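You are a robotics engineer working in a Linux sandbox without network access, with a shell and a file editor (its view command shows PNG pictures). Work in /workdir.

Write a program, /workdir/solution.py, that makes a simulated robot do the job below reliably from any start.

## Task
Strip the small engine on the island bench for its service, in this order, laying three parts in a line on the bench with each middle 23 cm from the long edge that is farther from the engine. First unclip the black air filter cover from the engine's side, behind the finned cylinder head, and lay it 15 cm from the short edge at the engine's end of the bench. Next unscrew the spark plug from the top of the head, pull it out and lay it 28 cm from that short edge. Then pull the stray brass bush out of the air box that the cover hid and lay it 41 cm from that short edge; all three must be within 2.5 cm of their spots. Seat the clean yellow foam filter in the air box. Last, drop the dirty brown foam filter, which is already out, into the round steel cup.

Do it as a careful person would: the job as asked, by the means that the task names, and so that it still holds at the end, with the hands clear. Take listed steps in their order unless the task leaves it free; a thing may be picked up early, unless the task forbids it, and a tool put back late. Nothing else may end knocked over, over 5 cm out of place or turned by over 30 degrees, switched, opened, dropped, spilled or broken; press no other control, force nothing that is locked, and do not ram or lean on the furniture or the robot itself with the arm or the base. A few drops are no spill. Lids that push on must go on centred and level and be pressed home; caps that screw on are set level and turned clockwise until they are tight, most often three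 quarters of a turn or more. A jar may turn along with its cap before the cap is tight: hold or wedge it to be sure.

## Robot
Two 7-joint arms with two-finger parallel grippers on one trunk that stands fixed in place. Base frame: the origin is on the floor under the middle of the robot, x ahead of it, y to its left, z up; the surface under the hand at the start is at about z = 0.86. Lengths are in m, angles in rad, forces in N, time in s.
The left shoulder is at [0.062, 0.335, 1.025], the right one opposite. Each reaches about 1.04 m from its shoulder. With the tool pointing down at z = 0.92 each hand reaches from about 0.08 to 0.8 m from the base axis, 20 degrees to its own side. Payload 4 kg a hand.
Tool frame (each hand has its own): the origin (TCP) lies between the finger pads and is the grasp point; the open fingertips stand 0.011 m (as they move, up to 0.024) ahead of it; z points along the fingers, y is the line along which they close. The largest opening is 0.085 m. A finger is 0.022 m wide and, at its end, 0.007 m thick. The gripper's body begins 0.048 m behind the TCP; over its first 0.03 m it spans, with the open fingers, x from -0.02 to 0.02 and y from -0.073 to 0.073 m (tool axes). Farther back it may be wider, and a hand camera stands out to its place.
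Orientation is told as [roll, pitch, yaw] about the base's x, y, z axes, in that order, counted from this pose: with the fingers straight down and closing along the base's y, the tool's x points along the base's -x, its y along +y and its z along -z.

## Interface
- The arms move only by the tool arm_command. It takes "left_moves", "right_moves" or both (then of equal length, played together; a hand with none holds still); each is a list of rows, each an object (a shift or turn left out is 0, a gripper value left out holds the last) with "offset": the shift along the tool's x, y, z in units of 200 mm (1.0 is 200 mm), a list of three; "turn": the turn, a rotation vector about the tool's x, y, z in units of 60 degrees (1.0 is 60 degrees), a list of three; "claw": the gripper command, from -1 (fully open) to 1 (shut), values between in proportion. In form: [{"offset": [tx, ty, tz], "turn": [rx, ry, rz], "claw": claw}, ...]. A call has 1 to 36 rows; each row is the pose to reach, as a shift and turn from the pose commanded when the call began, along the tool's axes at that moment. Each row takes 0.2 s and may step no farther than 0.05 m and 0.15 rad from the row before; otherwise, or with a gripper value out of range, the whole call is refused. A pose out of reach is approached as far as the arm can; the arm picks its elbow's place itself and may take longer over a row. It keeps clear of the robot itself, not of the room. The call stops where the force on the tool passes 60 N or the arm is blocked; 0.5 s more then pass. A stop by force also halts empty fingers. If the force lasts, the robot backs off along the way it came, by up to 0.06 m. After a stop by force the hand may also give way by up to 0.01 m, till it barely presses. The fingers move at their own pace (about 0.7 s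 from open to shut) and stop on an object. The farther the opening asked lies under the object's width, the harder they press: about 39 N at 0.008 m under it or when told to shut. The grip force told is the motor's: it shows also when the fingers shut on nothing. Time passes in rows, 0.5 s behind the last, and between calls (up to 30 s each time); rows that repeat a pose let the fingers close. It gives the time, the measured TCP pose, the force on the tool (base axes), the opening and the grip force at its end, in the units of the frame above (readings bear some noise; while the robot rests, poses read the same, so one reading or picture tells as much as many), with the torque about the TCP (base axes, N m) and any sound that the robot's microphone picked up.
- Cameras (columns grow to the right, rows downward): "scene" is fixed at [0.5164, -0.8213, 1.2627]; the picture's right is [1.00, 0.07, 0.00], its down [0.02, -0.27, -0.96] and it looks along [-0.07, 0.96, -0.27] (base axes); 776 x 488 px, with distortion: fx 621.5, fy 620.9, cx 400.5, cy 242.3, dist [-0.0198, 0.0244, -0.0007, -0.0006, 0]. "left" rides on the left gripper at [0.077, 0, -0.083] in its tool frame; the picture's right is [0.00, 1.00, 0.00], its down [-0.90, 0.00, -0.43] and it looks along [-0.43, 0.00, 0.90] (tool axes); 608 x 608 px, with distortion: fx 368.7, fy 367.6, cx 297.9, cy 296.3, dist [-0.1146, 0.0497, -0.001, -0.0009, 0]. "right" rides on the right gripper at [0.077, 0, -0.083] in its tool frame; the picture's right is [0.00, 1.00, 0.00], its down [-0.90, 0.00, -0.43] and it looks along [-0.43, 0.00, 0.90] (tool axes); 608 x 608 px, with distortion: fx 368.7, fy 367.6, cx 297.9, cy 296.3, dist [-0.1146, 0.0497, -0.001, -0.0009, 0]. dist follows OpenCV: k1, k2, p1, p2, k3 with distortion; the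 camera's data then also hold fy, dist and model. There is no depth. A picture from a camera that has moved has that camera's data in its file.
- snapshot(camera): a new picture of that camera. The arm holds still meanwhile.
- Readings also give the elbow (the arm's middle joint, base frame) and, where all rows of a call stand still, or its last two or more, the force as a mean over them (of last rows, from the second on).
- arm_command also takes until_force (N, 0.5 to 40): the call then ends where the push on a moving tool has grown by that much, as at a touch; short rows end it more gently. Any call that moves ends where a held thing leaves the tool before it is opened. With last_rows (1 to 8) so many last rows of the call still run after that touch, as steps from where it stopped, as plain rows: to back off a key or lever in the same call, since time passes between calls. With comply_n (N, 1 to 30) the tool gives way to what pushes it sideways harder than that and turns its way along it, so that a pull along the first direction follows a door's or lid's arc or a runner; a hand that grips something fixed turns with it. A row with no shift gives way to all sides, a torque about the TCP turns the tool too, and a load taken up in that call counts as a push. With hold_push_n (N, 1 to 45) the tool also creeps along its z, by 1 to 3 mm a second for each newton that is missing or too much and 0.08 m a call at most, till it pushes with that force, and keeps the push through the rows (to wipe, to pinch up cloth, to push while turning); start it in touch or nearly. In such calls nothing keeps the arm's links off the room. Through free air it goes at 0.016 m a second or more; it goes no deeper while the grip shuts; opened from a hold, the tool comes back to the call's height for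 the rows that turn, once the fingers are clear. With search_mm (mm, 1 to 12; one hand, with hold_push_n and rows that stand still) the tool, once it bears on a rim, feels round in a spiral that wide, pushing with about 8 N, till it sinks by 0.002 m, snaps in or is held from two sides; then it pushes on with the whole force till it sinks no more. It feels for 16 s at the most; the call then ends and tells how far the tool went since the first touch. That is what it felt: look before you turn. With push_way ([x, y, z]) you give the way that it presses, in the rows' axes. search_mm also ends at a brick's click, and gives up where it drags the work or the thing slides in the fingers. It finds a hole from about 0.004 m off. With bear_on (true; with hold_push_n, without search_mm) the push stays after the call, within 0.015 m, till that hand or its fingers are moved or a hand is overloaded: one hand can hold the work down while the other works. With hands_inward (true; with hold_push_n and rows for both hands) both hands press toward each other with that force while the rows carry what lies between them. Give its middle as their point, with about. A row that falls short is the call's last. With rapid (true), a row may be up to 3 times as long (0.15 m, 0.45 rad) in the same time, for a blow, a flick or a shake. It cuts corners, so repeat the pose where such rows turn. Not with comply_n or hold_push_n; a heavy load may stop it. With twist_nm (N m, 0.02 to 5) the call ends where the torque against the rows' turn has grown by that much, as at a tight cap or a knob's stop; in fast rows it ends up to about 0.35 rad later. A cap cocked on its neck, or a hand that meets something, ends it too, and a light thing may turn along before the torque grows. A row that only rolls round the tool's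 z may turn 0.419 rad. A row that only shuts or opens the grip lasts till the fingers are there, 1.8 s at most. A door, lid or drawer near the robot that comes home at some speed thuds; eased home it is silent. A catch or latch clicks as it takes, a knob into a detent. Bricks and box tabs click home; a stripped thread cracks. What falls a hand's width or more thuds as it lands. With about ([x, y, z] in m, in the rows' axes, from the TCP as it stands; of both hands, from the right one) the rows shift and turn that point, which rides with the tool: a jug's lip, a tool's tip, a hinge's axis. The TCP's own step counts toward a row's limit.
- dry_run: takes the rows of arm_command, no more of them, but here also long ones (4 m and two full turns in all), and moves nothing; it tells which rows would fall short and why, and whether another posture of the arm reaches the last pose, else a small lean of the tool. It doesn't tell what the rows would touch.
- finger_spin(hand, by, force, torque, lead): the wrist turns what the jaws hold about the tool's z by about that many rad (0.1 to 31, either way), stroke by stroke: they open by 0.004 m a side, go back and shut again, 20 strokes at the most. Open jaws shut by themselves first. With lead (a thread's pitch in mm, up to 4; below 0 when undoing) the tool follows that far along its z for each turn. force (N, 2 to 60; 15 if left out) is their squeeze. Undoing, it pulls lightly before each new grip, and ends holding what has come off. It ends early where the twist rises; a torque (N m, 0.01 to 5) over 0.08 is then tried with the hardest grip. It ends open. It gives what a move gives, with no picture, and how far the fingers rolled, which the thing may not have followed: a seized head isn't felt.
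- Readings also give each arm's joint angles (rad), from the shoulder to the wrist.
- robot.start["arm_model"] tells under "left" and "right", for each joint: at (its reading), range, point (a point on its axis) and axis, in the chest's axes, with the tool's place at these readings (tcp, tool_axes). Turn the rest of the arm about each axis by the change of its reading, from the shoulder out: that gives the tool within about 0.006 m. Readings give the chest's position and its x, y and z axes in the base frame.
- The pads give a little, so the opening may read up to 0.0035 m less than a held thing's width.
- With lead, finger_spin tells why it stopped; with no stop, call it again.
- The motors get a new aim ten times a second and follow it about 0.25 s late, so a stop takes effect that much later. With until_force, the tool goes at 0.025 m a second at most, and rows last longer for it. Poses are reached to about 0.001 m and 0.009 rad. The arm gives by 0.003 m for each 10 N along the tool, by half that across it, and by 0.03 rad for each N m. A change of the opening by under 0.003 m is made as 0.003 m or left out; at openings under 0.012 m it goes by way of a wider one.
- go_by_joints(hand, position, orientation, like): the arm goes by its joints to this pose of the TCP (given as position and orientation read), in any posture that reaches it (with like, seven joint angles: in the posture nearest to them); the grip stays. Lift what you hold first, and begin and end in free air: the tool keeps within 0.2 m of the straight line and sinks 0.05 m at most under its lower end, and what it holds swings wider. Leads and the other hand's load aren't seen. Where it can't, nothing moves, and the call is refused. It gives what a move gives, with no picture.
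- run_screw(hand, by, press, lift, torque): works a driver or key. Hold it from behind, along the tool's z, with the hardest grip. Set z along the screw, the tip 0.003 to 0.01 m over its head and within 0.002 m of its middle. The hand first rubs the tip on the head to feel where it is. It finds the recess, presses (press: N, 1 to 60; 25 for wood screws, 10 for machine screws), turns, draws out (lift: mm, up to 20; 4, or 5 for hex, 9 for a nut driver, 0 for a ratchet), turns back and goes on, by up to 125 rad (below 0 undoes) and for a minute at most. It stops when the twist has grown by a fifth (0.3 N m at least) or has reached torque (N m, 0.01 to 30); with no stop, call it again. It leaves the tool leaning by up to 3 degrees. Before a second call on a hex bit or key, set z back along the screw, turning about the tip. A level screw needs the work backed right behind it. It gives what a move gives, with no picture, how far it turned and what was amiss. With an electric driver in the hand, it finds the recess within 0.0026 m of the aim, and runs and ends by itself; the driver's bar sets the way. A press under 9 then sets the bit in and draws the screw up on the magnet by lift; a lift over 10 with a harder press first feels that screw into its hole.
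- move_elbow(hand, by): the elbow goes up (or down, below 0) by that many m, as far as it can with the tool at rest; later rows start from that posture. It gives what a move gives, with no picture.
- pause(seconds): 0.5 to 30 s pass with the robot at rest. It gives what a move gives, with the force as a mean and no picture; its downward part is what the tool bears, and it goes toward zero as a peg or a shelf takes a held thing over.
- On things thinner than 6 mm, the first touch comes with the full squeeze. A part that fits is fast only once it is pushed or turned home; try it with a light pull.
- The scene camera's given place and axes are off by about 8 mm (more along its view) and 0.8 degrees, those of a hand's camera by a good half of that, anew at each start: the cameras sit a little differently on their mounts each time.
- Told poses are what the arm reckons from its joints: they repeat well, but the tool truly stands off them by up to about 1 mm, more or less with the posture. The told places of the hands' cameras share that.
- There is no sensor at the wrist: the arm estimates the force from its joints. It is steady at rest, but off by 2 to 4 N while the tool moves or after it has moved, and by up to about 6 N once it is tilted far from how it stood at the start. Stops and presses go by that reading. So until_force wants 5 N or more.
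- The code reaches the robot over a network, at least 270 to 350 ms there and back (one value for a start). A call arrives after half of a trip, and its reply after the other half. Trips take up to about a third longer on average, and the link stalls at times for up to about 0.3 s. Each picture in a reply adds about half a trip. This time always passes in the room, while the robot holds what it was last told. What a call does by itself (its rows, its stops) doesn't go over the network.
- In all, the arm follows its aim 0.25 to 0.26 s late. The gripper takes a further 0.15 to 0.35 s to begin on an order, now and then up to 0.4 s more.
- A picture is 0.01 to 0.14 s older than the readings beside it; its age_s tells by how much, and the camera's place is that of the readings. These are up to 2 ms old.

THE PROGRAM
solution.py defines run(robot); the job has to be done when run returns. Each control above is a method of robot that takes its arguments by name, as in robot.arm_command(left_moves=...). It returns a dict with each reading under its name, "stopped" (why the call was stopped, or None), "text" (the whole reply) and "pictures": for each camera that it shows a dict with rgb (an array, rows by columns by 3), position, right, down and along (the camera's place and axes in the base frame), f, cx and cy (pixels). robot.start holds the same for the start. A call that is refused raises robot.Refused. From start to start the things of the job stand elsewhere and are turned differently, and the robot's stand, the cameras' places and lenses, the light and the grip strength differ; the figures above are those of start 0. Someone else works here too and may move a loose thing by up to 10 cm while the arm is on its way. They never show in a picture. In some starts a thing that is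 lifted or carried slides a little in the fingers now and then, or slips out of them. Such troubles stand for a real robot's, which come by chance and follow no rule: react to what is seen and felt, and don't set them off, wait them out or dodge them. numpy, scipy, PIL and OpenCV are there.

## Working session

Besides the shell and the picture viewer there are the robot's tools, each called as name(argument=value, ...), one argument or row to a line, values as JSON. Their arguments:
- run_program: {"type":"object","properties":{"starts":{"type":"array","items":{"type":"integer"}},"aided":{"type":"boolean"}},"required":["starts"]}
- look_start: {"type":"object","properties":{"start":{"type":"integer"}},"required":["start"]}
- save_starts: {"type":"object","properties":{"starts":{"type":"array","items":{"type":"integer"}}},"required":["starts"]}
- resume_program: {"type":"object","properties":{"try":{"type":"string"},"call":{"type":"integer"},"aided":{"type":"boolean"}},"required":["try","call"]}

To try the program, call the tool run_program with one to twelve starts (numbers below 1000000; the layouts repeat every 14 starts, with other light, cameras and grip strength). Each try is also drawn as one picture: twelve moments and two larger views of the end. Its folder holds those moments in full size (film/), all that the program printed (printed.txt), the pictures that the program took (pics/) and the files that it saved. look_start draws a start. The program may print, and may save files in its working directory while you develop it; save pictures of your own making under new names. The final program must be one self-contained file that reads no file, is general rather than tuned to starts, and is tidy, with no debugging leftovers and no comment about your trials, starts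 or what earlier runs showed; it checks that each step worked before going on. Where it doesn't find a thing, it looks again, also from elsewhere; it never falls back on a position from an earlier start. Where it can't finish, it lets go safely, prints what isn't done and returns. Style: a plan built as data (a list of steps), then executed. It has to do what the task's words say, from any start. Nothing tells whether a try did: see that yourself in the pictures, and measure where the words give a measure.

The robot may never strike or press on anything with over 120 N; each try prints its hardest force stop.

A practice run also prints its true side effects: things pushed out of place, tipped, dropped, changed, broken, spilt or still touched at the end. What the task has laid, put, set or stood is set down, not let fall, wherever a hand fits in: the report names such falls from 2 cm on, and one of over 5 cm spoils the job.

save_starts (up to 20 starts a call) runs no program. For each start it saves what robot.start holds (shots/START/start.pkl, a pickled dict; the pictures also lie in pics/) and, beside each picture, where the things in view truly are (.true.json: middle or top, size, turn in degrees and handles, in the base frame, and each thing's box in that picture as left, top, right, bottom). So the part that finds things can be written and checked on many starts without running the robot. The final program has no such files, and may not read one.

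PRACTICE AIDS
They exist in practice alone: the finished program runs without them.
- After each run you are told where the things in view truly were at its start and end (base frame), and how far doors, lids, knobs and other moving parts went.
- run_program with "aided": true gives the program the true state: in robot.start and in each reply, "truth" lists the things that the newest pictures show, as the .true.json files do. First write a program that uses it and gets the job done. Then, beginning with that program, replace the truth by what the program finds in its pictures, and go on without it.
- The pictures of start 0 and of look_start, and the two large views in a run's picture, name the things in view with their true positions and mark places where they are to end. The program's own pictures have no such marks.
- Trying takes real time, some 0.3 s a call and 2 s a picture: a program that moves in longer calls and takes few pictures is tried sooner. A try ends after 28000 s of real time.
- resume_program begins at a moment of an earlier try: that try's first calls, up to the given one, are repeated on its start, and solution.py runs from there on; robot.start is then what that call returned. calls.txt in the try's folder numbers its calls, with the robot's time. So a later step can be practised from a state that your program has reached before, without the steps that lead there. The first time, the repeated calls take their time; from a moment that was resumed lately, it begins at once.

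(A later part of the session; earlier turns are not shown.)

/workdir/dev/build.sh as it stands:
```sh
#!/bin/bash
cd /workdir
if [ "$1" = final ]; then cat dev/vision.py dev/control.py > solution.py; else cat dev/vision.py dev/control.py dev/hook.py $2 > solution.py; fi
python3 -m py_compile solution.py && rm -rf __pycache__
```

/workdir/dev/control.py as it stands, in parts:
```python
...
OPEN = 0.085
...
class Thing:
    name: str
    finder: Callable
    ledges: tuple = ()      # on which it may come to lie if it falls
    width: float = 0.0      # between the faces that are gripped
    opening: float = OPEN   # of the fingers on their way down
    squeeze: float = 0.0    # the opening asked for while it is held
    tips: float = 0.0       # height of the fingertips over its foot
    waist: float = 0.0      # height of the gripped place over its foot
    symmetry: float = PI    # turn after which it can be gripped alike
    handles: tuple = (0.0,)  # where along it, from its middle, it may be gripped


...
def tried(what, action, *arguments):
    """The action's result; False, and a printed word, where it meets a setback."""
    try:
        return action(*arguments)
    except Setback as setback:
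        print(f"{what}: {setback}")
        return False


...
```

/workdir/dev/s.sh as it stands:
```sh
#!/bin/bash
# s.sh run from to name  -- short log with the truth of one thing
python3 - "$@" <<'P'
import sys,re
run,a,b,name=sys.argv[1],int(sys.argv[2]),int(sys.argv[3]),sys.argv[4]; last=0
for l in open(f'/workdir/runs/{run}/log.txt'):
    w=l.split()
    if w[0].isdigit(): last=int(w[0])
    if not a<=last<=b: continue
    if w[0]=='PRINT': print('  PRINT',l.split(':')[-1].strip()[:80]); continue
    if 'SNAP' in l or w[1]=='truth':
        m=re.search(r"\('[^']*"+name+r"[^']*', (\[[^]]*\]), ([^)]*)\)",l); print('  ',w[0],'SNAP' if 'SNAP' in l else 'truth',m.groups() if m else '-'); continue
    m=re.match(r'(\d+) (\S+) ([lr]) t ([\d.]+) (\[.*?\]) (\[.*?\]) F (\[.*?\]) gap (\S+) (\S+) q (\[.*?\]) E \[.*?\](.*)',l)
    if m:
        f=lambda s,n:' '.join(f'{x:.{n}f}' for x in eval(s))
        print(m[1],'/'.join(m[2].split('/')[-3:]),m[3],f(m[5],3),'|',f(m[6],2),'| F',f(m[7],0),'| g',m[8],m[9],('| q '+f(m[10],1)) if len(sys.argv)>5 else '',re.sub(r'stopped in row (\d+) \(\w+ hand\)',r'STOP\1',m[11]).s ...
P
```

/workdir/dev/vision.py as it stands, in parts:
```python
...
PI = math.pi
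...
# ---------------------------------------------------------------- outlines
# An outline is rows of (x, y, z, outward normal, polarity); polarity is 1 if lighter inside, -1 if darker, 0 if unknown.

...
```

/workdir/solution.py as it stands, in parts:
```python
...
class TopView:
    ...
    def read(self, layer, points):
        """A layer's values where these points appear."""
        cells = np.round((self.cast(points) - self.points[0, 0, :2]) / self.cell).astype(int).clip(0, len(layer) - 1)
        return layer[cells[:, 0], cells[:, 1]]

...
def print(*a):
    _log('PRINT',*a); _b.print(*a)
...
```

run_program(
  starts=[133,138,139,140,141,143],
  aided=true,
)

```text
start 133: the program ran to its end; ended at 324 s after 160 calls; force stops 0; side effects: none; picture: runs/020_start133/film.png
truly, at the start (base frame, m): air filter cover middle [0.53, 0.355, 1.036], turned 0.0 degrees; island bench top top [1.0, 0.12, 0.86], turned 0.0 degrees; sooty spark plug middle [0.42, 0.32, 1.067], turned 0.0 degrees; new foam air filter middle [0.32, 0.1, 0.872]; engine air box top [0.53, 0.355, 0.989], turned 0.0 degrees; dirty foam air filter middle [0.72, -0.15, 0.872]; steel parts cup middle [0.537, -0.198, 0.885], turned -5.0 degrees; front left head bolt middle [0.376, 0.276, 1.051], turned to 150.0 degrees (shut 0.0, open 240.0); back left head bolt middle [0.376, 0.364, 1.051], turned to 240.0 degrees (shut 0.0, open 240.0); front right head bolt middle [0.464, 0.276, 1.051], turned to 150.0 degrees (shut 0.0, open 240.0); back right head bolt middle [0.464, 0.364, 1.051], turned to 240.0 degrees (shut 0.0, open 240.0); engine flywheel middle [0.328, 0.32, 0.937], turned to 0.0 degrees (shut 0.0, open 360.0); oil filler cap middle [0.508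, 0.265, 0.991], turned 0.0 degrees; nut bin middle [0.24, 0.22, 0.88], turned 180.0 degrees; hex nut middle [0.24, 0.222, 0.868], turned -160.0 degrees; hex nut middle [0.24, 0.189, 0.868], turned -140.0 degrees
truly, at the end (base frame, m): air filter cover middle [0.35, -0.05, 0.876], turned 0.0 degrees; sooty spark plug middle [0.474, -0.046, 0.87], turned 171.0 degrees; bronze bush middle [0.61, -0.05, 0.866], turned 142.0 degrees; new foam air filter middle [0.531, 0.354, 1.001]; engine air box top [0.53, 0.355, 0.989], turned 0.0 degrees; dirty foam air filter middle [0.536, -0.197, 0.875]; steel parts cup middle [0.537, -0.198, 0.885], turned -5.0 degrees; back left head bolt middle [0.376, 0.364, 1.051], turned to 240.0 degrees (shut 0.0, open 240.0); back right head bolt middle [0.464, 0.364, 1.051], turned to 240.0 degrees (shut 0.0, open 240.0); front left head bolt middle [0.376, 0.276, 1.051], turned to 150.0 degrees (shut 0.0, open 240.0); front right head bolt middle [0.464, 0.276, 1.051], turned to 150.0 degrees (shut 0.0, open 240.0); engine flywheel middle [0.328, 0.32, 0.937], turned to 0.0 degrees (shut 0.0, open 360.0); oil filler cap middle [0.508, 0.265, 0.991], turned 0.0 degrees; hex nut middle [0.24, 0.255, 0.868], turned 180.0 degrees; nut bin middle [0.24, 0.22, 0.88], turned 180.0 degrees; hex nut middle [0.24, 0.222, 0.868], turned -160.0 degrees
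truly, parts that move: front left head bolt turns from 0 (shut) to 240 (open) degrees: 150 at the start, 150 to 150 on the way, 150 at the end; back left head bolt turns from 0 (shut) to 240 (open) degrees: 240 at the start, 240 to 240 on the way, 240 at the end; front right head bolt turns from 0 (shut) to 240 (open) degrees: 150 at the start, 150 to 150 on the way, 150 at the end; back right head bolt turns from 0 (shut) to 240 (open) degrees: 240 at the start, 240 to 240 on the way, 240 at the end; engine flywheel turns from 0 (shut) to 360 (open) degrees: 0 at the start, 0 to 0 on the way, 0 at the end; front left wheel nut turns from 0 (shut) to 240 (open) degrees: 150 at the start, 150 to 150 on the way, 150 at the end; back left wheel nut turns from 0 (shut) to 240 (open) degrees: 240 at the start, 240 to 240 on the way, 240 at the end; front right wheel nut turns from 0 (shut) to 240 (open) degrees: 240 at the start, 240 to 240 on the way, 240 at the end
The job is done.

start 138: the program ran to its end; ended at 312 s after 158 calls; force stops 0; side effects: none; picture: runs/020_start138/film.png
truly, at the start (base frame, m): air filter cover middle [0.53, 0.305, 1.036], turned 0.0 degrees; island bench top top [1.0, 0.07, 0.86], turned 0.0 degrees; sooty spark plug middle [0.42, 0.27, 1.067], turned 0.0 degrees; new foam air filter middle [0.32, 0.05, 0.872]; engine air box top [0.53, 0.305, 0.989], turned 0.0 degrees; dirty foam air filter middle [0.72, -0.2, 0.872]; steel parts cup middle [0.464, -0.265, 0.885], turned 167.0 degrees; front left head bolt middle [0.376, 0.226, 1.051], turned to 150.0 degrees (shut 0.0, open 240.0); back left head bolt middle [0.376, 0.314, 1.051], turned to 240.0 degrees (shut 0.0, open 240.0); front right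 head bolt middle [0.464, 0.226, 1.051], turned to 150.0 degrees (shut 0.0, open 240.0); back right head bolt middle [0.464, 0.314, 1.051], turned to 240.0 degrees (shut 0.0, open 240.0); engine flywheel middle [0.328, 0.27, 0.937], turned to 0.0 degrees (shut 0.0, open 360.0); oil filler cap middle [0.508, 0.215, 0.991], turned 0.0 degrees; nut bin middle [0.24, 0.17, 0.88], turned 180.0 degrees; hex nut middle [0.24, 0.205, 0.868], turned 180.0 degrees; hex nut middle [0.24, 0.172, 0.868], turned -160.0 degrees
truly, at the end (base frame, m): air filter cover middle [0.352, -0.101, 0.876], turned 0.0 degrees; sooty spark plug middle [0.473, -0.099, 0.87], turned 167.0 degrees; bronze bush middle [0.612, -0.101, 0.866], turned 145.0 degrees; new foam air filter middle [0.533, 0.304, 1.001]; engine air box top [0.53, 0.305, 0.989], turned 0.0 degrees; dirty foam air filter middle [0.464, -0.264, 0.875]; steel parts cup middle [0.464, -0.265, 0.885], turned 167.0 degrees; back left head bolt middle [0.376, 0.314, 1.051], turned to 240.0 degrees (shut 0.0, open 240.0); back right head bolt middle [0.464, 0.314, 1.051], turned to 240.0 degrees (shut 0.0, open 240.0); front left head bolt middle [0.376, 0.226, 1.051], turned to 150.0 degrees (shut 0.0, open 240.0); front right head bolt middle [0.464, 0.226, 1.051], turned to 150.0 degrees (shut 0.0, open 240.0); engine flywheel middle [0.328, 0.27, 0.937], turned to 0.0 degrees (shut 0.0, open 360.0); oil filler cap middle [0.508, 0.215, 0.991], turned 0.0 degrees; hex nut middle [0.24, 0.205, 0.868], turned 180.0 degrees
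truly, parts that move: front left head bolt turns from 0 (shut) to 240 (open) degrees: 150 at the start, 150 to 150 on the way, 150 at the end; back left head bolt turns from 0 (shut) to 240 (open) degrees: 240 at the start, 240 to 240 on the way, 240 at the end; front right head bolt turns from 0 (shut) to 240 (open) degrees: 150 at the start, 150 to 150 on the way, 150 at the end; back right head bolt turns from 0 (shut) to 240 (open) degrees: 240 at the start, 240 to 240 on the way, 240 at the end; engine flywheel turns from 0 (shut) to 360 (open) degrees: 0 at the start, 0 to 0 on the way, 0 at the end; front left wheel nut turns from 0 (shut) to 240 (open) degrees: 150 at the start, 150 to 150 on the way, 150 at the end; back left wheel nut turns from 0 (shut) to 240 (open) degrees: 240 at the start, 240 to 240 on the way, 240 at the end; front right wheel nut turns from 0 (shut) to 240 (open) degrees: 240 at the start, 240 to 240 on the way, 240 at the end
The job is done.

start 139: the program ran to its end; ended at 304 s after 158 calls; force stops 0; side effects: none; picture: runs/020_start139/film.png
truly, at the start (base frame, m): air filter cover middle [0.53, 0.355, 1.036], turned 0.0 degrees; island bench top top [1.0, 0.12, 0.86], turned 0.0 degrees; sooty spark plug middle [0.42, 0.32, 1.067], turned 0.0 degrees; new foam air filter middle [0.32, 0.1, 0.872]; engine air box top [0.53, 0.355, 0.989], turned 0.0 degrees; dirty foam air filter middle [0.72, -0.15, 0.872]; steel parts cup middle [0.554, -0.183, 0.885], turned 132.0 degrees; back left head bolt middle [0.376, 0.364, 1.051], turned to 240.0 degrees (shut 0.0, open 240.0); back right head bolt middle [0.464, 0.364, 1.051], turned to 240.0 degrees (shut 0.0, open 240.0); front left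 head bolt middle [0.376, 0.276, 1.051], turned to 150.0 degrees (shut 0.0, open 240.0); front right head bolt middle [0.464, 0.276, 1.051], turned to 150.0 degrees (shut 0.0, open 240.0); engine flywheel middle [0.328, 0.32, 0.937], turned to 0.0 degrees (shut 0.0, open 360.0)
truly, at the end (base frame, m): air filter cover middle [0.35, -0.052, 0.876], turned 0.0 degrees; island bench top top [1.0, 0.12, 0.86], turned 0.0 degrees; sooty spark plug middle [0.484, -0.065, 0.87], turned -10.0 degrees; bronze bush middle [0.61, -0.051, 0.866], turned 143.0 degrees; new foam air filter middle [0.529, 0.356, 1.001]; engine air box top [0.53, 0.355, 0.989], turned 0.0 degrees; dirty foam air filter middle [0.554, -0.186, 0.875]; steel parts cup middle [0.554, -0.183, 0.885], turned 132.0 degrees; back left head bolt middle [0.376, 0.364, 1.051], turned to 240.0 degrees (shut 0.0, open 240.0); back right head bolt middle [0.464, 0.364, 1.051], turned to 240.0 degrees (shut 0.0, open 240.0); front left head bolt middle [0.376, 0.276, 1.051], turned to 150.0 degrees (shut 0.0, open 240.0); front right head bolt middle [0.464, 0.276, 1.051], turned to 150.0 degrees (shut 0.0, open 240.0); engine flywheel middle [0.328, 0.32, 0.937], turned to 0.0 degrees (shut 0.0, open 360.0); oil filler cap middle [0.508, 0.265, 0.991], turned 0.0 degrees; hex nut middle [0.24, 0.255, 0.868], turned -180.0 degrees; nut bin middle [0.24, 0.22, 0.88], turned -180.0 degrees
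truly, parts that move: back left head bolt turns from 0 (shut) to 240 (open) degrees: 240 at the start, 240 to 240 on the way, 240 at the end; back right head bolt turns from 0 (shut) to 240 (open) degrees: 240 at the start, 240 to 240 on the way, 240 at the end; front left head bolt turns from 0 (shut) to 240 (open) degrees: 150 at the start, 150 to 150 on the way, 150 at the end; front right head bolt turns from 0 (shut) to 240 (open) degrees: 150 at the start, 150 to 150 on the way, 150 at the end; engine flywheel turns from 0 (shut) to 360 (open) degrees: 0 at the start, 0 to 0 on the way, 0 at the end; front left wheel nut turns from 0 (shut) to 240 (open) degrees: 150 at the start, 150 to 150 on the way, 150 at the end; back left wheel nut turns from 0 (shut) to 240 (open) degrees: 240 at the start, 240 to 240 on the way, 240 at the end; grease gun lever turns from 0 (shut) to 14 (open) degrees: -0 at the start, -0 to -0 on the way, -0 at the end
The job is done.

start 140: the program ran to its end; ended at 331 s after 163 calls; force stops 0; side effects: none; picture: runs/020_start140/film.png
truly, at the start (base frame, m): air filter cover middle [0.58, 0.305, 1.036], turned 0.0 degrees; island bench top top [1.05, 0.07, 0.86], turned 0.0 degrees; sooty spark plug middle [0.47, 0.27, 1.067], turned 0.0 degrees; new foam air filter middle [0.37, 0.05, 0.872]; engine air box top [0.58, 0.305, 0.989], turned 0.0 degrees; dirty foam air filter middle [0.77, -0.2, 0.872]; steel parts cup middle [0.659, -0.194, 0.885], turned -143.0 degrees; back left head bolt middle [0.426, 0.314, 1.051], turned to 240.0 degrees (shut 0.0, open 240.0); back right head bolt middle [0.514, 0.314, 1.051], turned to 240.0 degrees (shut 0.0, open 240.0); front left head bolt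 middle [0.426, 0.226, 1.051], turned to 150.0 degrees (shut 0.0, open 240.0)
truly, at the end (base frame, m): air filter cover middle [0.401, -0.098, 0.876], turned 0.0 degrees; sooty spark plug middle [0.527, -0.095, 0.87], turned 171.0 degrees; new foam air filter middle [0.579, 0.304, 1.001]; engine air box top [0.58, 0.305, 0.989], turned 0.0 degrees; dirty foam air filter middle [0.658, -0.194, 0.875]; steel parts cup middle [0.659, -0.194, 0.885], turned -143.0 degrees; back left head bolt middle [0.426, 0.314, 1.051], turned to 240.0 degrees (shut 0.0, open 240.0); back right head bolt middle [0.514, 0.314, 1.051], turned to 240.0 degrees (shut 0.0, open 240.0); front left head bolt middle [0.426, 0.226, 1.051], turned to 150.0 degrees (shut 0.0, open 240.0); front right head bolt middle [0.514, 0.226, 1.051], turned to 150.0 degrees (shut 0.0, open 240.0); engine flywheel middle [0.378, 0.27, 0.937], turned to 0.0 degrees (shut 0.0, open 360.0); oil filler cap middle [0.558, 0.215, 0.991], turned 0.0 degrees; hex nut middle [0.29, 0.205, 0.868], turned 180.0 degrees; nut bin middle [0.29, 0.17, 0.88], turned 180.0 degrees
truly, parts that move: back left head bolt turns from 0 (shut) to 240 (open) degrees: 240 at the start, 240 to 240 on the way, 240 at the end; back right head bolt turns from 0 (shut) to 240 (open) degrees: 240 at the start, 240 to 240 on the way, 240 at the end; front left head bolt turns from 0 (shut) to 240 (open) degrees: 150 at the start, 150 to 150 on the way, 150 at the end; front right head bolt turns from 0 (shut) to 240 (open) degrees: 150 at the start, 150 to 150 on the way, 150 at the end; engine flywheel turns from 0 (shut) to 360 (open) degrees: 0 at the start, 0 to 0 on the way, 0 at the end; front left wheel nut turns from 0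 (shut) to 240 (open) degrees: 150 at the start, 150 to 150 on the way, 150 at the end; back left wheel nut turns from 0 (shut) to 240 (open) degrees: 240 at the start, 240 to 240 on the way, 240 at the end; front right wheel nut turns from 0 (shut) to 240 (open) degrees: 240 at the start, 240 to 240 on the way, 240 at the end
The job is done.

start 141: the program ran to its end; ended at 317 s after 158 calls; force stops 0; side effects: none; picture: runs/020_start141/film.png
truly, at the start (base frame, m): air filter cover middle [0.58, 0.405, 1.036], turned 0.0 degrees; island bench top top [1.05, 0.17, 0.86], turned 0.0 degrees; sooty spark plug middle [0.47, 0.37, 1.067], turned 0.0 degrees; new foam air filter middle [0.37, 0.15, 0.872]; engine air box top [0.58, 0.405, 0.989], turned 0.0 degrees; dirty foam air filter middle [0.77, -0.1, 0.872]; steel parts cup middle [0.659, -0.179, 0.885], turned 74.0 degrees; back left head bolt middle [0.426, 0.414, 1.051], turned to 240.0 degrees (shut 0.0, open 240.0); back right head bolt middle [0.514, 0.414, 1.051], turned to 240.0 degrees (shut 0.0, open 240.0); front left head bolt middle [0.426, 0.326, 1.051], turned to 150.0 degrees (shut 0.0, open 240.0); engine flywheel middle [0.378, 0.37, 0.937], turned to 0.0 degrees (shut 0.0, open 360.0); front right head bolt middle [0.514, 0.326, 1.051], turned to 150.0 degrees (shut 0.0, open 240.0)
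truly, at the end (base frame, m): air filter cover middle [0.4, 0.003, 0.876], turned 0.0 degrees; island bench top top [1.05, 0.17, 0.86], turned 0.0 degrees; sooty spark plug middle [0.525, 0.006, 0.87], turned 178.0 degrees; bronze bush middle [0.66, 0.004, 0.866], turned 144.0 degrees; new foam air filter middle [0.577, 0.404, 1.001]; engine air box top [0.58, 0.405, 0.989], turned 0.0 degrees; dirty foam air filter middle [0.661, -0.181, 0.875]; steel parts cup middle [0.659, -0.179, 0.885], turned 74.0 degrees; back left head bolt middle [0.426, 0.414, 1.051], turned to 240.0 degrees (shut 0.0, open 240.0); front left head bolt middle [0.426, 0.326, 1.051], turned to 150.0 degrees (shut 0.0, open 240.0); back right head bolt middle [0.514, 0.414, 1.051], turned to 240.0 degrees (shut 0.0, open 240.0); front right head bolt middle [0.514, 0.326, 1.051], turned to 150.0 degrees (shut 0.0, open 240.0); engine flywheel middle [0.378, 0.37, 0.937], turned to 0.0 degrees (shut 0.0, open 360.0); oil filler cap middle [0.558, 0.315, 0.991], turned 0.0 degrees; nut bin middle [0.29, 0.27, 0.88], turned 180.0 degrees
truly, parts that move: back left head bolt turns from 0 (shut) to 240 (open) degrees: 240 at the start, 240 to 240 on the way, 240 at the end; back right head bolt turns from 0 (shut) to 240 (open) degrees: 240 at the start, 240 to 240 on the way, 240 at the end; front left head bolt turns from 0 (shut) to 240 (open) degrees: 150 at the start, 150 to 150 on the way, 150 at the end; engine flywheel turns from 0 (shut) to 360 (open) degrees: 0 at the start, 0 to 0 on the way, 0 at the end; front right head bolt turns from 0 (shut) to 240 (open) degrees: 150 at the start, 150 to 150 on the way, 150 at the end; front left wheel nut turns from 0 (shut) to 240 (open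) degrees: 150 at the start, 150 to 150 on the way, 150 at the end; back left wheel nut turns from 0 (shut) to 240 (open) degrees: 240 at the start, 240 to 240 on the way, 240 at the end; grease gun lever turns from 0 (shut) to 14 (open) degrees: -0 at the start, -0 to -0 on the way, -0 at the end
The job is done.

start 143: the program ran to its end; ended at 326 s after 160 calls; force stops 0; side effects: none; picture: runs/020_start143/film.png
truly, at the start (base frame, m): air filter cover middle [0.53, 0.305, 1.036], turned 0.0 degrees; island bench top top [1.0, 0.07, 0.86], turned 0.0 degrees; sooty spark plug middle [0.42, 0.27, 1.067], turned 0.0 degrees; new foam air filter middle [0.32, 0.05, 0.872]; engine air box top [0.53, 0.305, 0.989], turned 0.0 degrees; dirty foam air filter middle [0.72, -0.2, 0.872]; steel parts cup middle [0.378, -0.23, 0.885], turned -115.0 degrees; front left head bolt middle [0.376, 0.226, 1.051], turned to 150.0 degrees (shut 0.0, open 240.0); front right head bolt middle [0.464, 0.226, 1.051], turned to 150.0 degrees (shut 0.0, open 240.0); back left head bolt middle [0.376, 0.314, 1.051], turned to 240.0 degrees (shut 0.0, open 240.0); back right head bolt middle [0.464, 0.314, 1.051], turned to 240.0 degrees (shut 0.0, open 240.0); oil filler cap middle [0.508, 0.215, 0.991], turned 0.0 degrees; engine flywheel middle [0.328, 0.27, 0.937], turned to 0.0 degrees (shut 0.0, open 360.0); nut bin middle [0.24, 0.17, 0.88], turned 180.0 degrees; hex nut middle [0.24, 0.139, 0.868], turned -140.0 degrees; hex nut middle [0.24, 0.172, 0.868], turned -160.0 degrees
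truly, at the end (base frame, m): air filter cover middle [0.35, -0.097, 0.876], turned 0.0 degrees; island bench top top [1.0, 0.07, 0.86], turned 0.0 degrees; sooty spark plug middle [0.475, -0.094, 0.87], turned 167.0 degrees; bronze bush middle [0.61, -0.095, 0.866], turned 146.0 degrees; new foam air filter middle [0.528, 0.305, 1.001]; engine air box top [0.53, 0.305, 0.989], turned 0.0 degrees; dirty foam air filter middle [0.378, -0.23, 0.875]; steel parts cup middle [0.378, -0.23, 0.885], turned -115.0 degrees; back left head bolt middle [0.376, 0.314, 1.051], turned to 240.0 degrees (shut 0.0, open 240.0); back right head bolt middle [0.464, 0.314, 1.051], turned to 240.0 degrees (shut 0.0, open 240.0); front left head bolt middle [0.376, 0.226, 1.051], turned to 150.0 degrees (shut 0.0, open 240.0); front right head bolt middle [0.464, 0.226, 1.051], turned to 150.0 degrees (shut 0.0, open 240.0); engine flywheel middle [0.328, 0.27, 0.937], turned to 0.0 degrees (shut 0.0, open 360.0); oil filler cap middle [0.508, 0.215, 0.991], turned 0.0 degrees; hex nut middle [0.24, 0.205, 0.868], turned 180.0 degrees
truly, parts that move: front left head bolt turns from 0 (shut) to 240 (open) degrees: 150 at the start, 150 to 150 on the way, 150 at the end; front right head bolt turns from 0 (shut) to 240 (open) degrees: 150 at the start, 150 to 150 on the way, 150 at the end; back left head bolt turns from 0 (shut) to 240 (open) degrees: 240 at the start, 240 to 240 on the way, 240 at the end; back right head bolt turns from 0 (shut) to 240 (open) degrees: 240 at the start, 240 to 240 on the way, 240 at the end; engine flywheel turns from 0 (shut) to 360 (open) degrees: 0 at the start, 0 to 0 on the way, 0 at the end; front left wheel nut turns from 0 (shut) to 240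 (open) degrees: 150 at the start, 150 to 150 on the way, 150 at the end; back left wheel nut turns from 0 (shut) to 240 (open) degrees: 240 at the start, 240 to 240 on the way, 240 at the end; grease gun lever turns from 0 (shut) to 14 (open) degrees: -0 at the start, -0 to -0 on the way, -0 at the end
The job is done.
```

```bash
cd /workdir && dev/s.sh 020_start139 66 82 spark | cut -c1-170; grep -n "bronze" runs/020_start140/log.txt | tail -2 | cut -c1-400
```

```text
66 remove_plug/unscrew_plug/move l 0.420 0.320 1.079 | 0.00 0.00 -2.10 | F -0 -1 -2 | g 0.0205 35.4  
67 remove_plug/unscrew_plug/move l 0.420 0.320 1.075 | 0.00 0.00 -2.10 | F 0 -1 2 | g 0.0205 34.8  
68 remove_plug/unscrew_plug/grip l 0.420 0.320 1.075 | 0.00 0.00 -2.10 | F 0 -1 1 | g 0.0363 0.0  
69 remove_plug/unscrew_plug/move l 0.420 0.320 1.075 | 0.00 0.00 2.10 | F 1 0 -1 | g 0.0363 0.1  
70 strip/remove_plug/move l 0.416 0.313 1.077 | -0.00 -0.70 1.05 | F -1 0 -0 | g 0.0363 0.1  
71 remove_plug/seize/grip l 0.416 0.312 1.077 | 0.00 -0.70 1.05 | F -1 1 0 | g 0.0208 35.0  
   72 truth -
72 remove_plug/rise/move l 0.416 0.313 1.101 | 0.00 -0.70 1.05 | F 0 1 -1 | g 0.0208 34.4  
   73 truth -
73 set_down/travel/move l 0.481 -0.047 0.933 | 0.00 0.61 1.41 | F 0 -1 -2 | g 0.0208 34.8  
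74 set_down/touch_down/move l 0.481 -0.047 0.903 | 0.00 0.62 1.41 | F 0 -0 -1 | g 0.0208 35.0  
   75 truth -
75 set_down/touch_down/move l 0.481 -0.047 0.888 | 0.00 0.62 1.41 | F 1 -1 -1 | g 0.0208 34.5  STOP5: the force on the tool changed by as much as was asked
76 set_down/release/grip l 0.481 -0.047 0.889 | 0.00 0.62 1.41 | F 1 -1 -0 | g 0.0267 0.0  
77 set_down/release/grip l 0.481 -0.047 0.889 | 0.00 0.62 1.41 | F 1 -1 -0 | g 0.0375 0.1  
78 set_down/rise/move l 0.481 -0.047 0.949 | 0.00 0.62 1.41 | F 2 0 -1 | g 0.0375 0.0  
79 look_at/travel/move l 0.422 0.005 1.057 | -0.00 0.14 2.41 | F 1 -1 -1 | g 0.0375 0.0  
80 look_at/look/grip l 0.422 0.005 1.057 | -0.00 0.14 2.41 | F 0 -1 -0 | g 0.0853 0.0  
   81 SNAP -
82 look_at/travel/move l 0.455 0.355 1.131 | -0.01 0.15 3.14 | F 0 -3 0 | g 0.0853 0.1  
173:159 _run_module_as_main/filter_is_seated/find_in_box/look_at/look SNAP [('air filte', [0.401, -0.098, 0.876], 0), ('sooty spa', [0.527, -0.095, 0.87], 90), ('bronze bu', [0.662, -0.097, 0.866], 0), ('new foam ', [0.579, 0.304, 1.001], None), ('dirty foa', [0.658, -0.194, 0.875], None), ('steel par', [0.659, -0.194, 0.885], 0)]
176:162 _run_module_as_main/filter_is_in_cup/locate_cup/locate/look_at/look SNAP [('air filte', [0.401, -0.098, 0.876], 0), ('sooty spa', [0.527, -0.095, 0.87], 90), ('bronze bu', [0.662, -0.097, 0.866], 0), ('new foam ', [0.579, 0.304, 1.001], None), ('dirty foa', [0.658, -0.194, 0.875], None), ('steel par', [0.659, -0.194, 0.885], 0)]
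```

```bash
cd /workdir && for r in 020_start139 020_start138 020_start133; do echo $r; grep -E "^(7[0-9]|8[0-3]) .*(truth|SNAP)" runs/$r/log.txt | grep -o "^[0-9]* \|('sooty[^)]*)" | tr '\n' ' '; echo; done; cat dev/s.sh | grep -n "name" | head -3
```

```text
020_start139
72  ('sooty spa', [0.42, 0.32, 1.079], 0) 73  ('sooty spa', [0.478, -0.067, 0.919], 74) 75  ('sooty spa', [0.478, -0.067, 0.874], 79) 81  ('sooty spa', [0.484, -0.065, 0.87], 90) 83  ('sooty spa', [0.484, -0.065, 0.87], 90) 
020_start138
73  ('sooty spa', [0.421, 0.268, 1.093], 0) 74  ('sooty spa', [0.478, -0.102, 0.924], 76) 76  ('sooty spa', [0.478, -0.102, 0.876], 76) 82  ('sooty spa', [0.473, -0.099, 0.87], 90) 
020_start133
74  ('sooty spa', [0.42, 0.32, 1.093], 0) 75  ('sooty spa', [0.481, -0.051, 0.925], 76) 77  ('sooty spa', [0.48, -0.05, 0.876], 76) 83  ('sooty spa', [0.474, -0.046, 0.87], 90) 
2:# s.sh run from to name  -- short log with the truth of one thing
5:run,a,b,name=sys.argv[1],int(sys.argv[2]),int(sys.argv[3]),sys.argv[4]; last=0
12:        m=re.search(r"\('[^']*"+name+r"[^']*', (\[[^]]*\]), ([^)]*)\)",l); print('  ',w[0],'SNAP' if 'SNAP' in l else 'truth',m.groups() if m else '-'); continue
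```

```bash
cd /workdir && for r in runs/01[4-6]_* runs/020_*; do n=$(grep -m1 "remove_plug/rise/move" $r/log.txt | cut -d' ' -f1); [ -n "$n" ] && echo $r $(grep "^$n truth" $r/log.txt | grep -o "('sooty[^)]*)") $(grep -m1 "remove_plug/rise/move" $r/log.txt | grep -o "F .*gap [0-9.]* [0-9.]*") strokes $(grep -c "unscrew_plug/grip" $r/log.txt); done
```

```text
runs/014_start127 ('sooty spa', [0.47, 0.37, 1.094], 0) F [-1.2, -0.1, 2.2] gap 0.0209 32.0 strokes 11
runs/014_start128 ('sooty spa', [0.52, 0.319, 1.092], 0) F [4.1, 0.2, -0.6] gap 0.0208 31.1 strokes 11
runs/014_start129 ('sooty spa', [0.419, 0.269, 1.093], 1) F [2.5, 1.8, -2.4] gap 0.0208 32.6 strokes 11
runs/014_start130 ('sooty spa', [0.42, 0.32, 1.093], 0) F [-0.4, -0.3, -1.6] gap 0.0207 28.2 strokes 11
runs/014_start131 ('sooty spa', [0.52, 0.319, 1.094], 0) F [0.3, 0.2, -1.1] gap 0.0208 29.9 strokes 11
runs/014_start132 ('sooty spa', [0.42, 0.27, 1.093], 0) F [0.1, 1.0, 0.1] gap 0.0208 31.2 strokes 11
runs/014_start134 ('sooty spa', [0.42, 0.27, 1.093], 0) F [-0.7, 0.8, -4.1] gap 0.0209 34.8 strokes 11
runs/014_start135 ('sooty spa', [0.471, 0.369, 1.093], 0) F [1.1, -0.4, -4.8] gap 0.0208 40.8 strokes 11
runs/014_start136 ('sooty spa', [0.42, 0.32, 1.093], 0) F [-0.2, 0.7, -0.7] gap 0.0209 41.5 strokes 11
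runs/016_start131 ('sooty spa', [0.507, 0.283, 1.056], 90) F [1.1, 0.0, -1.5] gap 0.0 21.8 strokes 11
runs/016_start133 ('sooty spa', [0.42, 0.32, 1.093], 0) F [-0.5, -2.1, -1.5] gap 0.0208 37.6 strokes 11
runs/016_start137 ('sooty spa', [0.47, 0.32, 1.093], 0) F [1.6, -1.3, -1.3] gap 0.0207 32.9 strokes 11
runs/016_start138 ('sooty spa', [0.422, 0.269, 1.093], 0) F [1.8, -1.4, -3.3] gap 0.0208 30.6 strokes 11
runs/016_start139 ('sooty spa', [0.42, 0.32, 1.093], 0) F [-0.8, 0.2, -1.8] gap 0.0208 35.0 strokes 11
runs/016_start142 ('sooty spa', [0.52, 0.32, 1.093], 0) F [1.9, 2.1, -0.8] gap 0.0208 30.4 strokes 11
runs/020_start133 ('sooty spa', [0.42, 0.32, 1.093], 0) F [-1.8, -1.0, -0.6] gap 0.0208 37.9 strokes 11
runs/020_start138 ('sooty spa', [0.421, 0.268, 1.093], 0) F [2.0, -1.5, -3.1] gap 0.0208 30.6 strokes 11
runs/020_start139 ('sooty spa', [0.42, 0.32, 1.079], 0) F [0.1, 1.1, -1.3] gap 0.0208 34.4 strokes 11
runs/020_start140 ('sooty spa', [0.47, 0.27, 1.093], 0) F [-0.3, -0.6, -0.8] gap 0.0208 42.1 strokes 11
runs/020_start141 ('sooty spa', [0.47, 0.37, 1.093], 1) F [0.8, 1.0, -2.4] gap 0.0207 38.9 strokes 11
runs/020_start143 ('sooty spa', [0.42, 0.269, 1.094], 0) F [0.8, 0.3, 0.2] gap 0.0207 32.8 strokes 11
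```

```bash
cd /workdir && dev/build.sh final && awk 'length>120{print FILENAME": "FNR": "length}' solution.py; python3 -m pyflakes solution.py 2>&1 | head; python3 - <<'P'
import ast,re,collections
s=open('/workdir/solution.py').read(); t=ast.parse(s)
names=set()
for n in ast.walk(t):
    if isinstance(n,(ast.FunctionDef,ast.ClassDef)): names.add(n.name)
    if isinstance(n,ast.Name) and isinstance(n.ctx,ast.Store): names.add(n.id)
    if isinstance(n,ast.Attribute) and isinstance(n.ctx,ast.Store): names.add(n.attr)
    if isinstance(n,ast.arg): names.add(n.arg)
c=collections.Counter(re.findall(r'\w+',s))
print([n for n in names if c[n]<2])
P
grep -n "truth\|open(\|pickle\|print(" solution.py; wc solution.py
```

```text
solution.py: 153: 121
python3.13: No module named pyflakes
['run']
1036:        print(f"{what}: {setback}")
1081:    print("Not done: " + "; ".join(step.what for step in undone) if undone else "The job is done.")
 1081  5871 48332 solution.py
```

```bash
cd /workdir && python3 - <<'P'
p='dev/vision.py'; s=open(p).read()
s=s.replace("# An outline is rows of (x, y, z, outward normal, polarity); polarity is 1 if lighter inside, -1 if darker, 0 if unknown.",
"# An outline is rows of (x, y, z, outward normal, polarity); polarity is 1 if lighter inside, -1 if darker, else 0.")
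open(p,'w').write(s)
p='dev/control.py'; s=open(p).read()
s=s.replace('''    """The action's result; False, and a printed word, where it meets a setback."""
    try:
        return action(*arguments)
    except Setback as setback:
''','''    """The action's result; False, and a printed word, where it meets a setback or a picture it cannot read."""
    try:
        return action(*arguments)
    except (Setback, ValueError, cv2.error) as setback:
''')
s=s.replace('''    ledges: tuple = ()      # on which it may come to lie if it falls
    width: float = 0.0      # between the faces that are gripped
    opening: float = OPEN   # of the fingers on their way down
    squeeze: float = 0.0    # the opening asked for while it is held
    tips: float = 0.0       # height of the fingertips over its foot
    waist: float = 0.0      # height of the gripped place over its foot
    symmetry: float = PI    # turn after which it can be gripped alike
''','''    ledges: tuple = ()       # on which it may come to lie if it falls
    width: float = 0.0       # between the faces that are gripped
    opening: float = OPEN    # of the fingers on their way down
    squeeze: float = 0.0     # the opening asked for while it is held
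    tips: float = 0.0        # height of the fingertips over its foot
    waist: float = 0.0       # height of the gripped place over its foot
    symmetry: float = PI     # turn after which it can be gripped alike
''')
open(p,'w').write(s)
P
dev/build.sh final; awk 'length>120{print FNR": "length}' solution.py; cp dev/control.py dev/control_v3.py; cp dev/vision.py dev/vision_v3.py; md5sum solution.py
```

```text
f101c88361671a49135b9fdbef11ee85  solution.py
```

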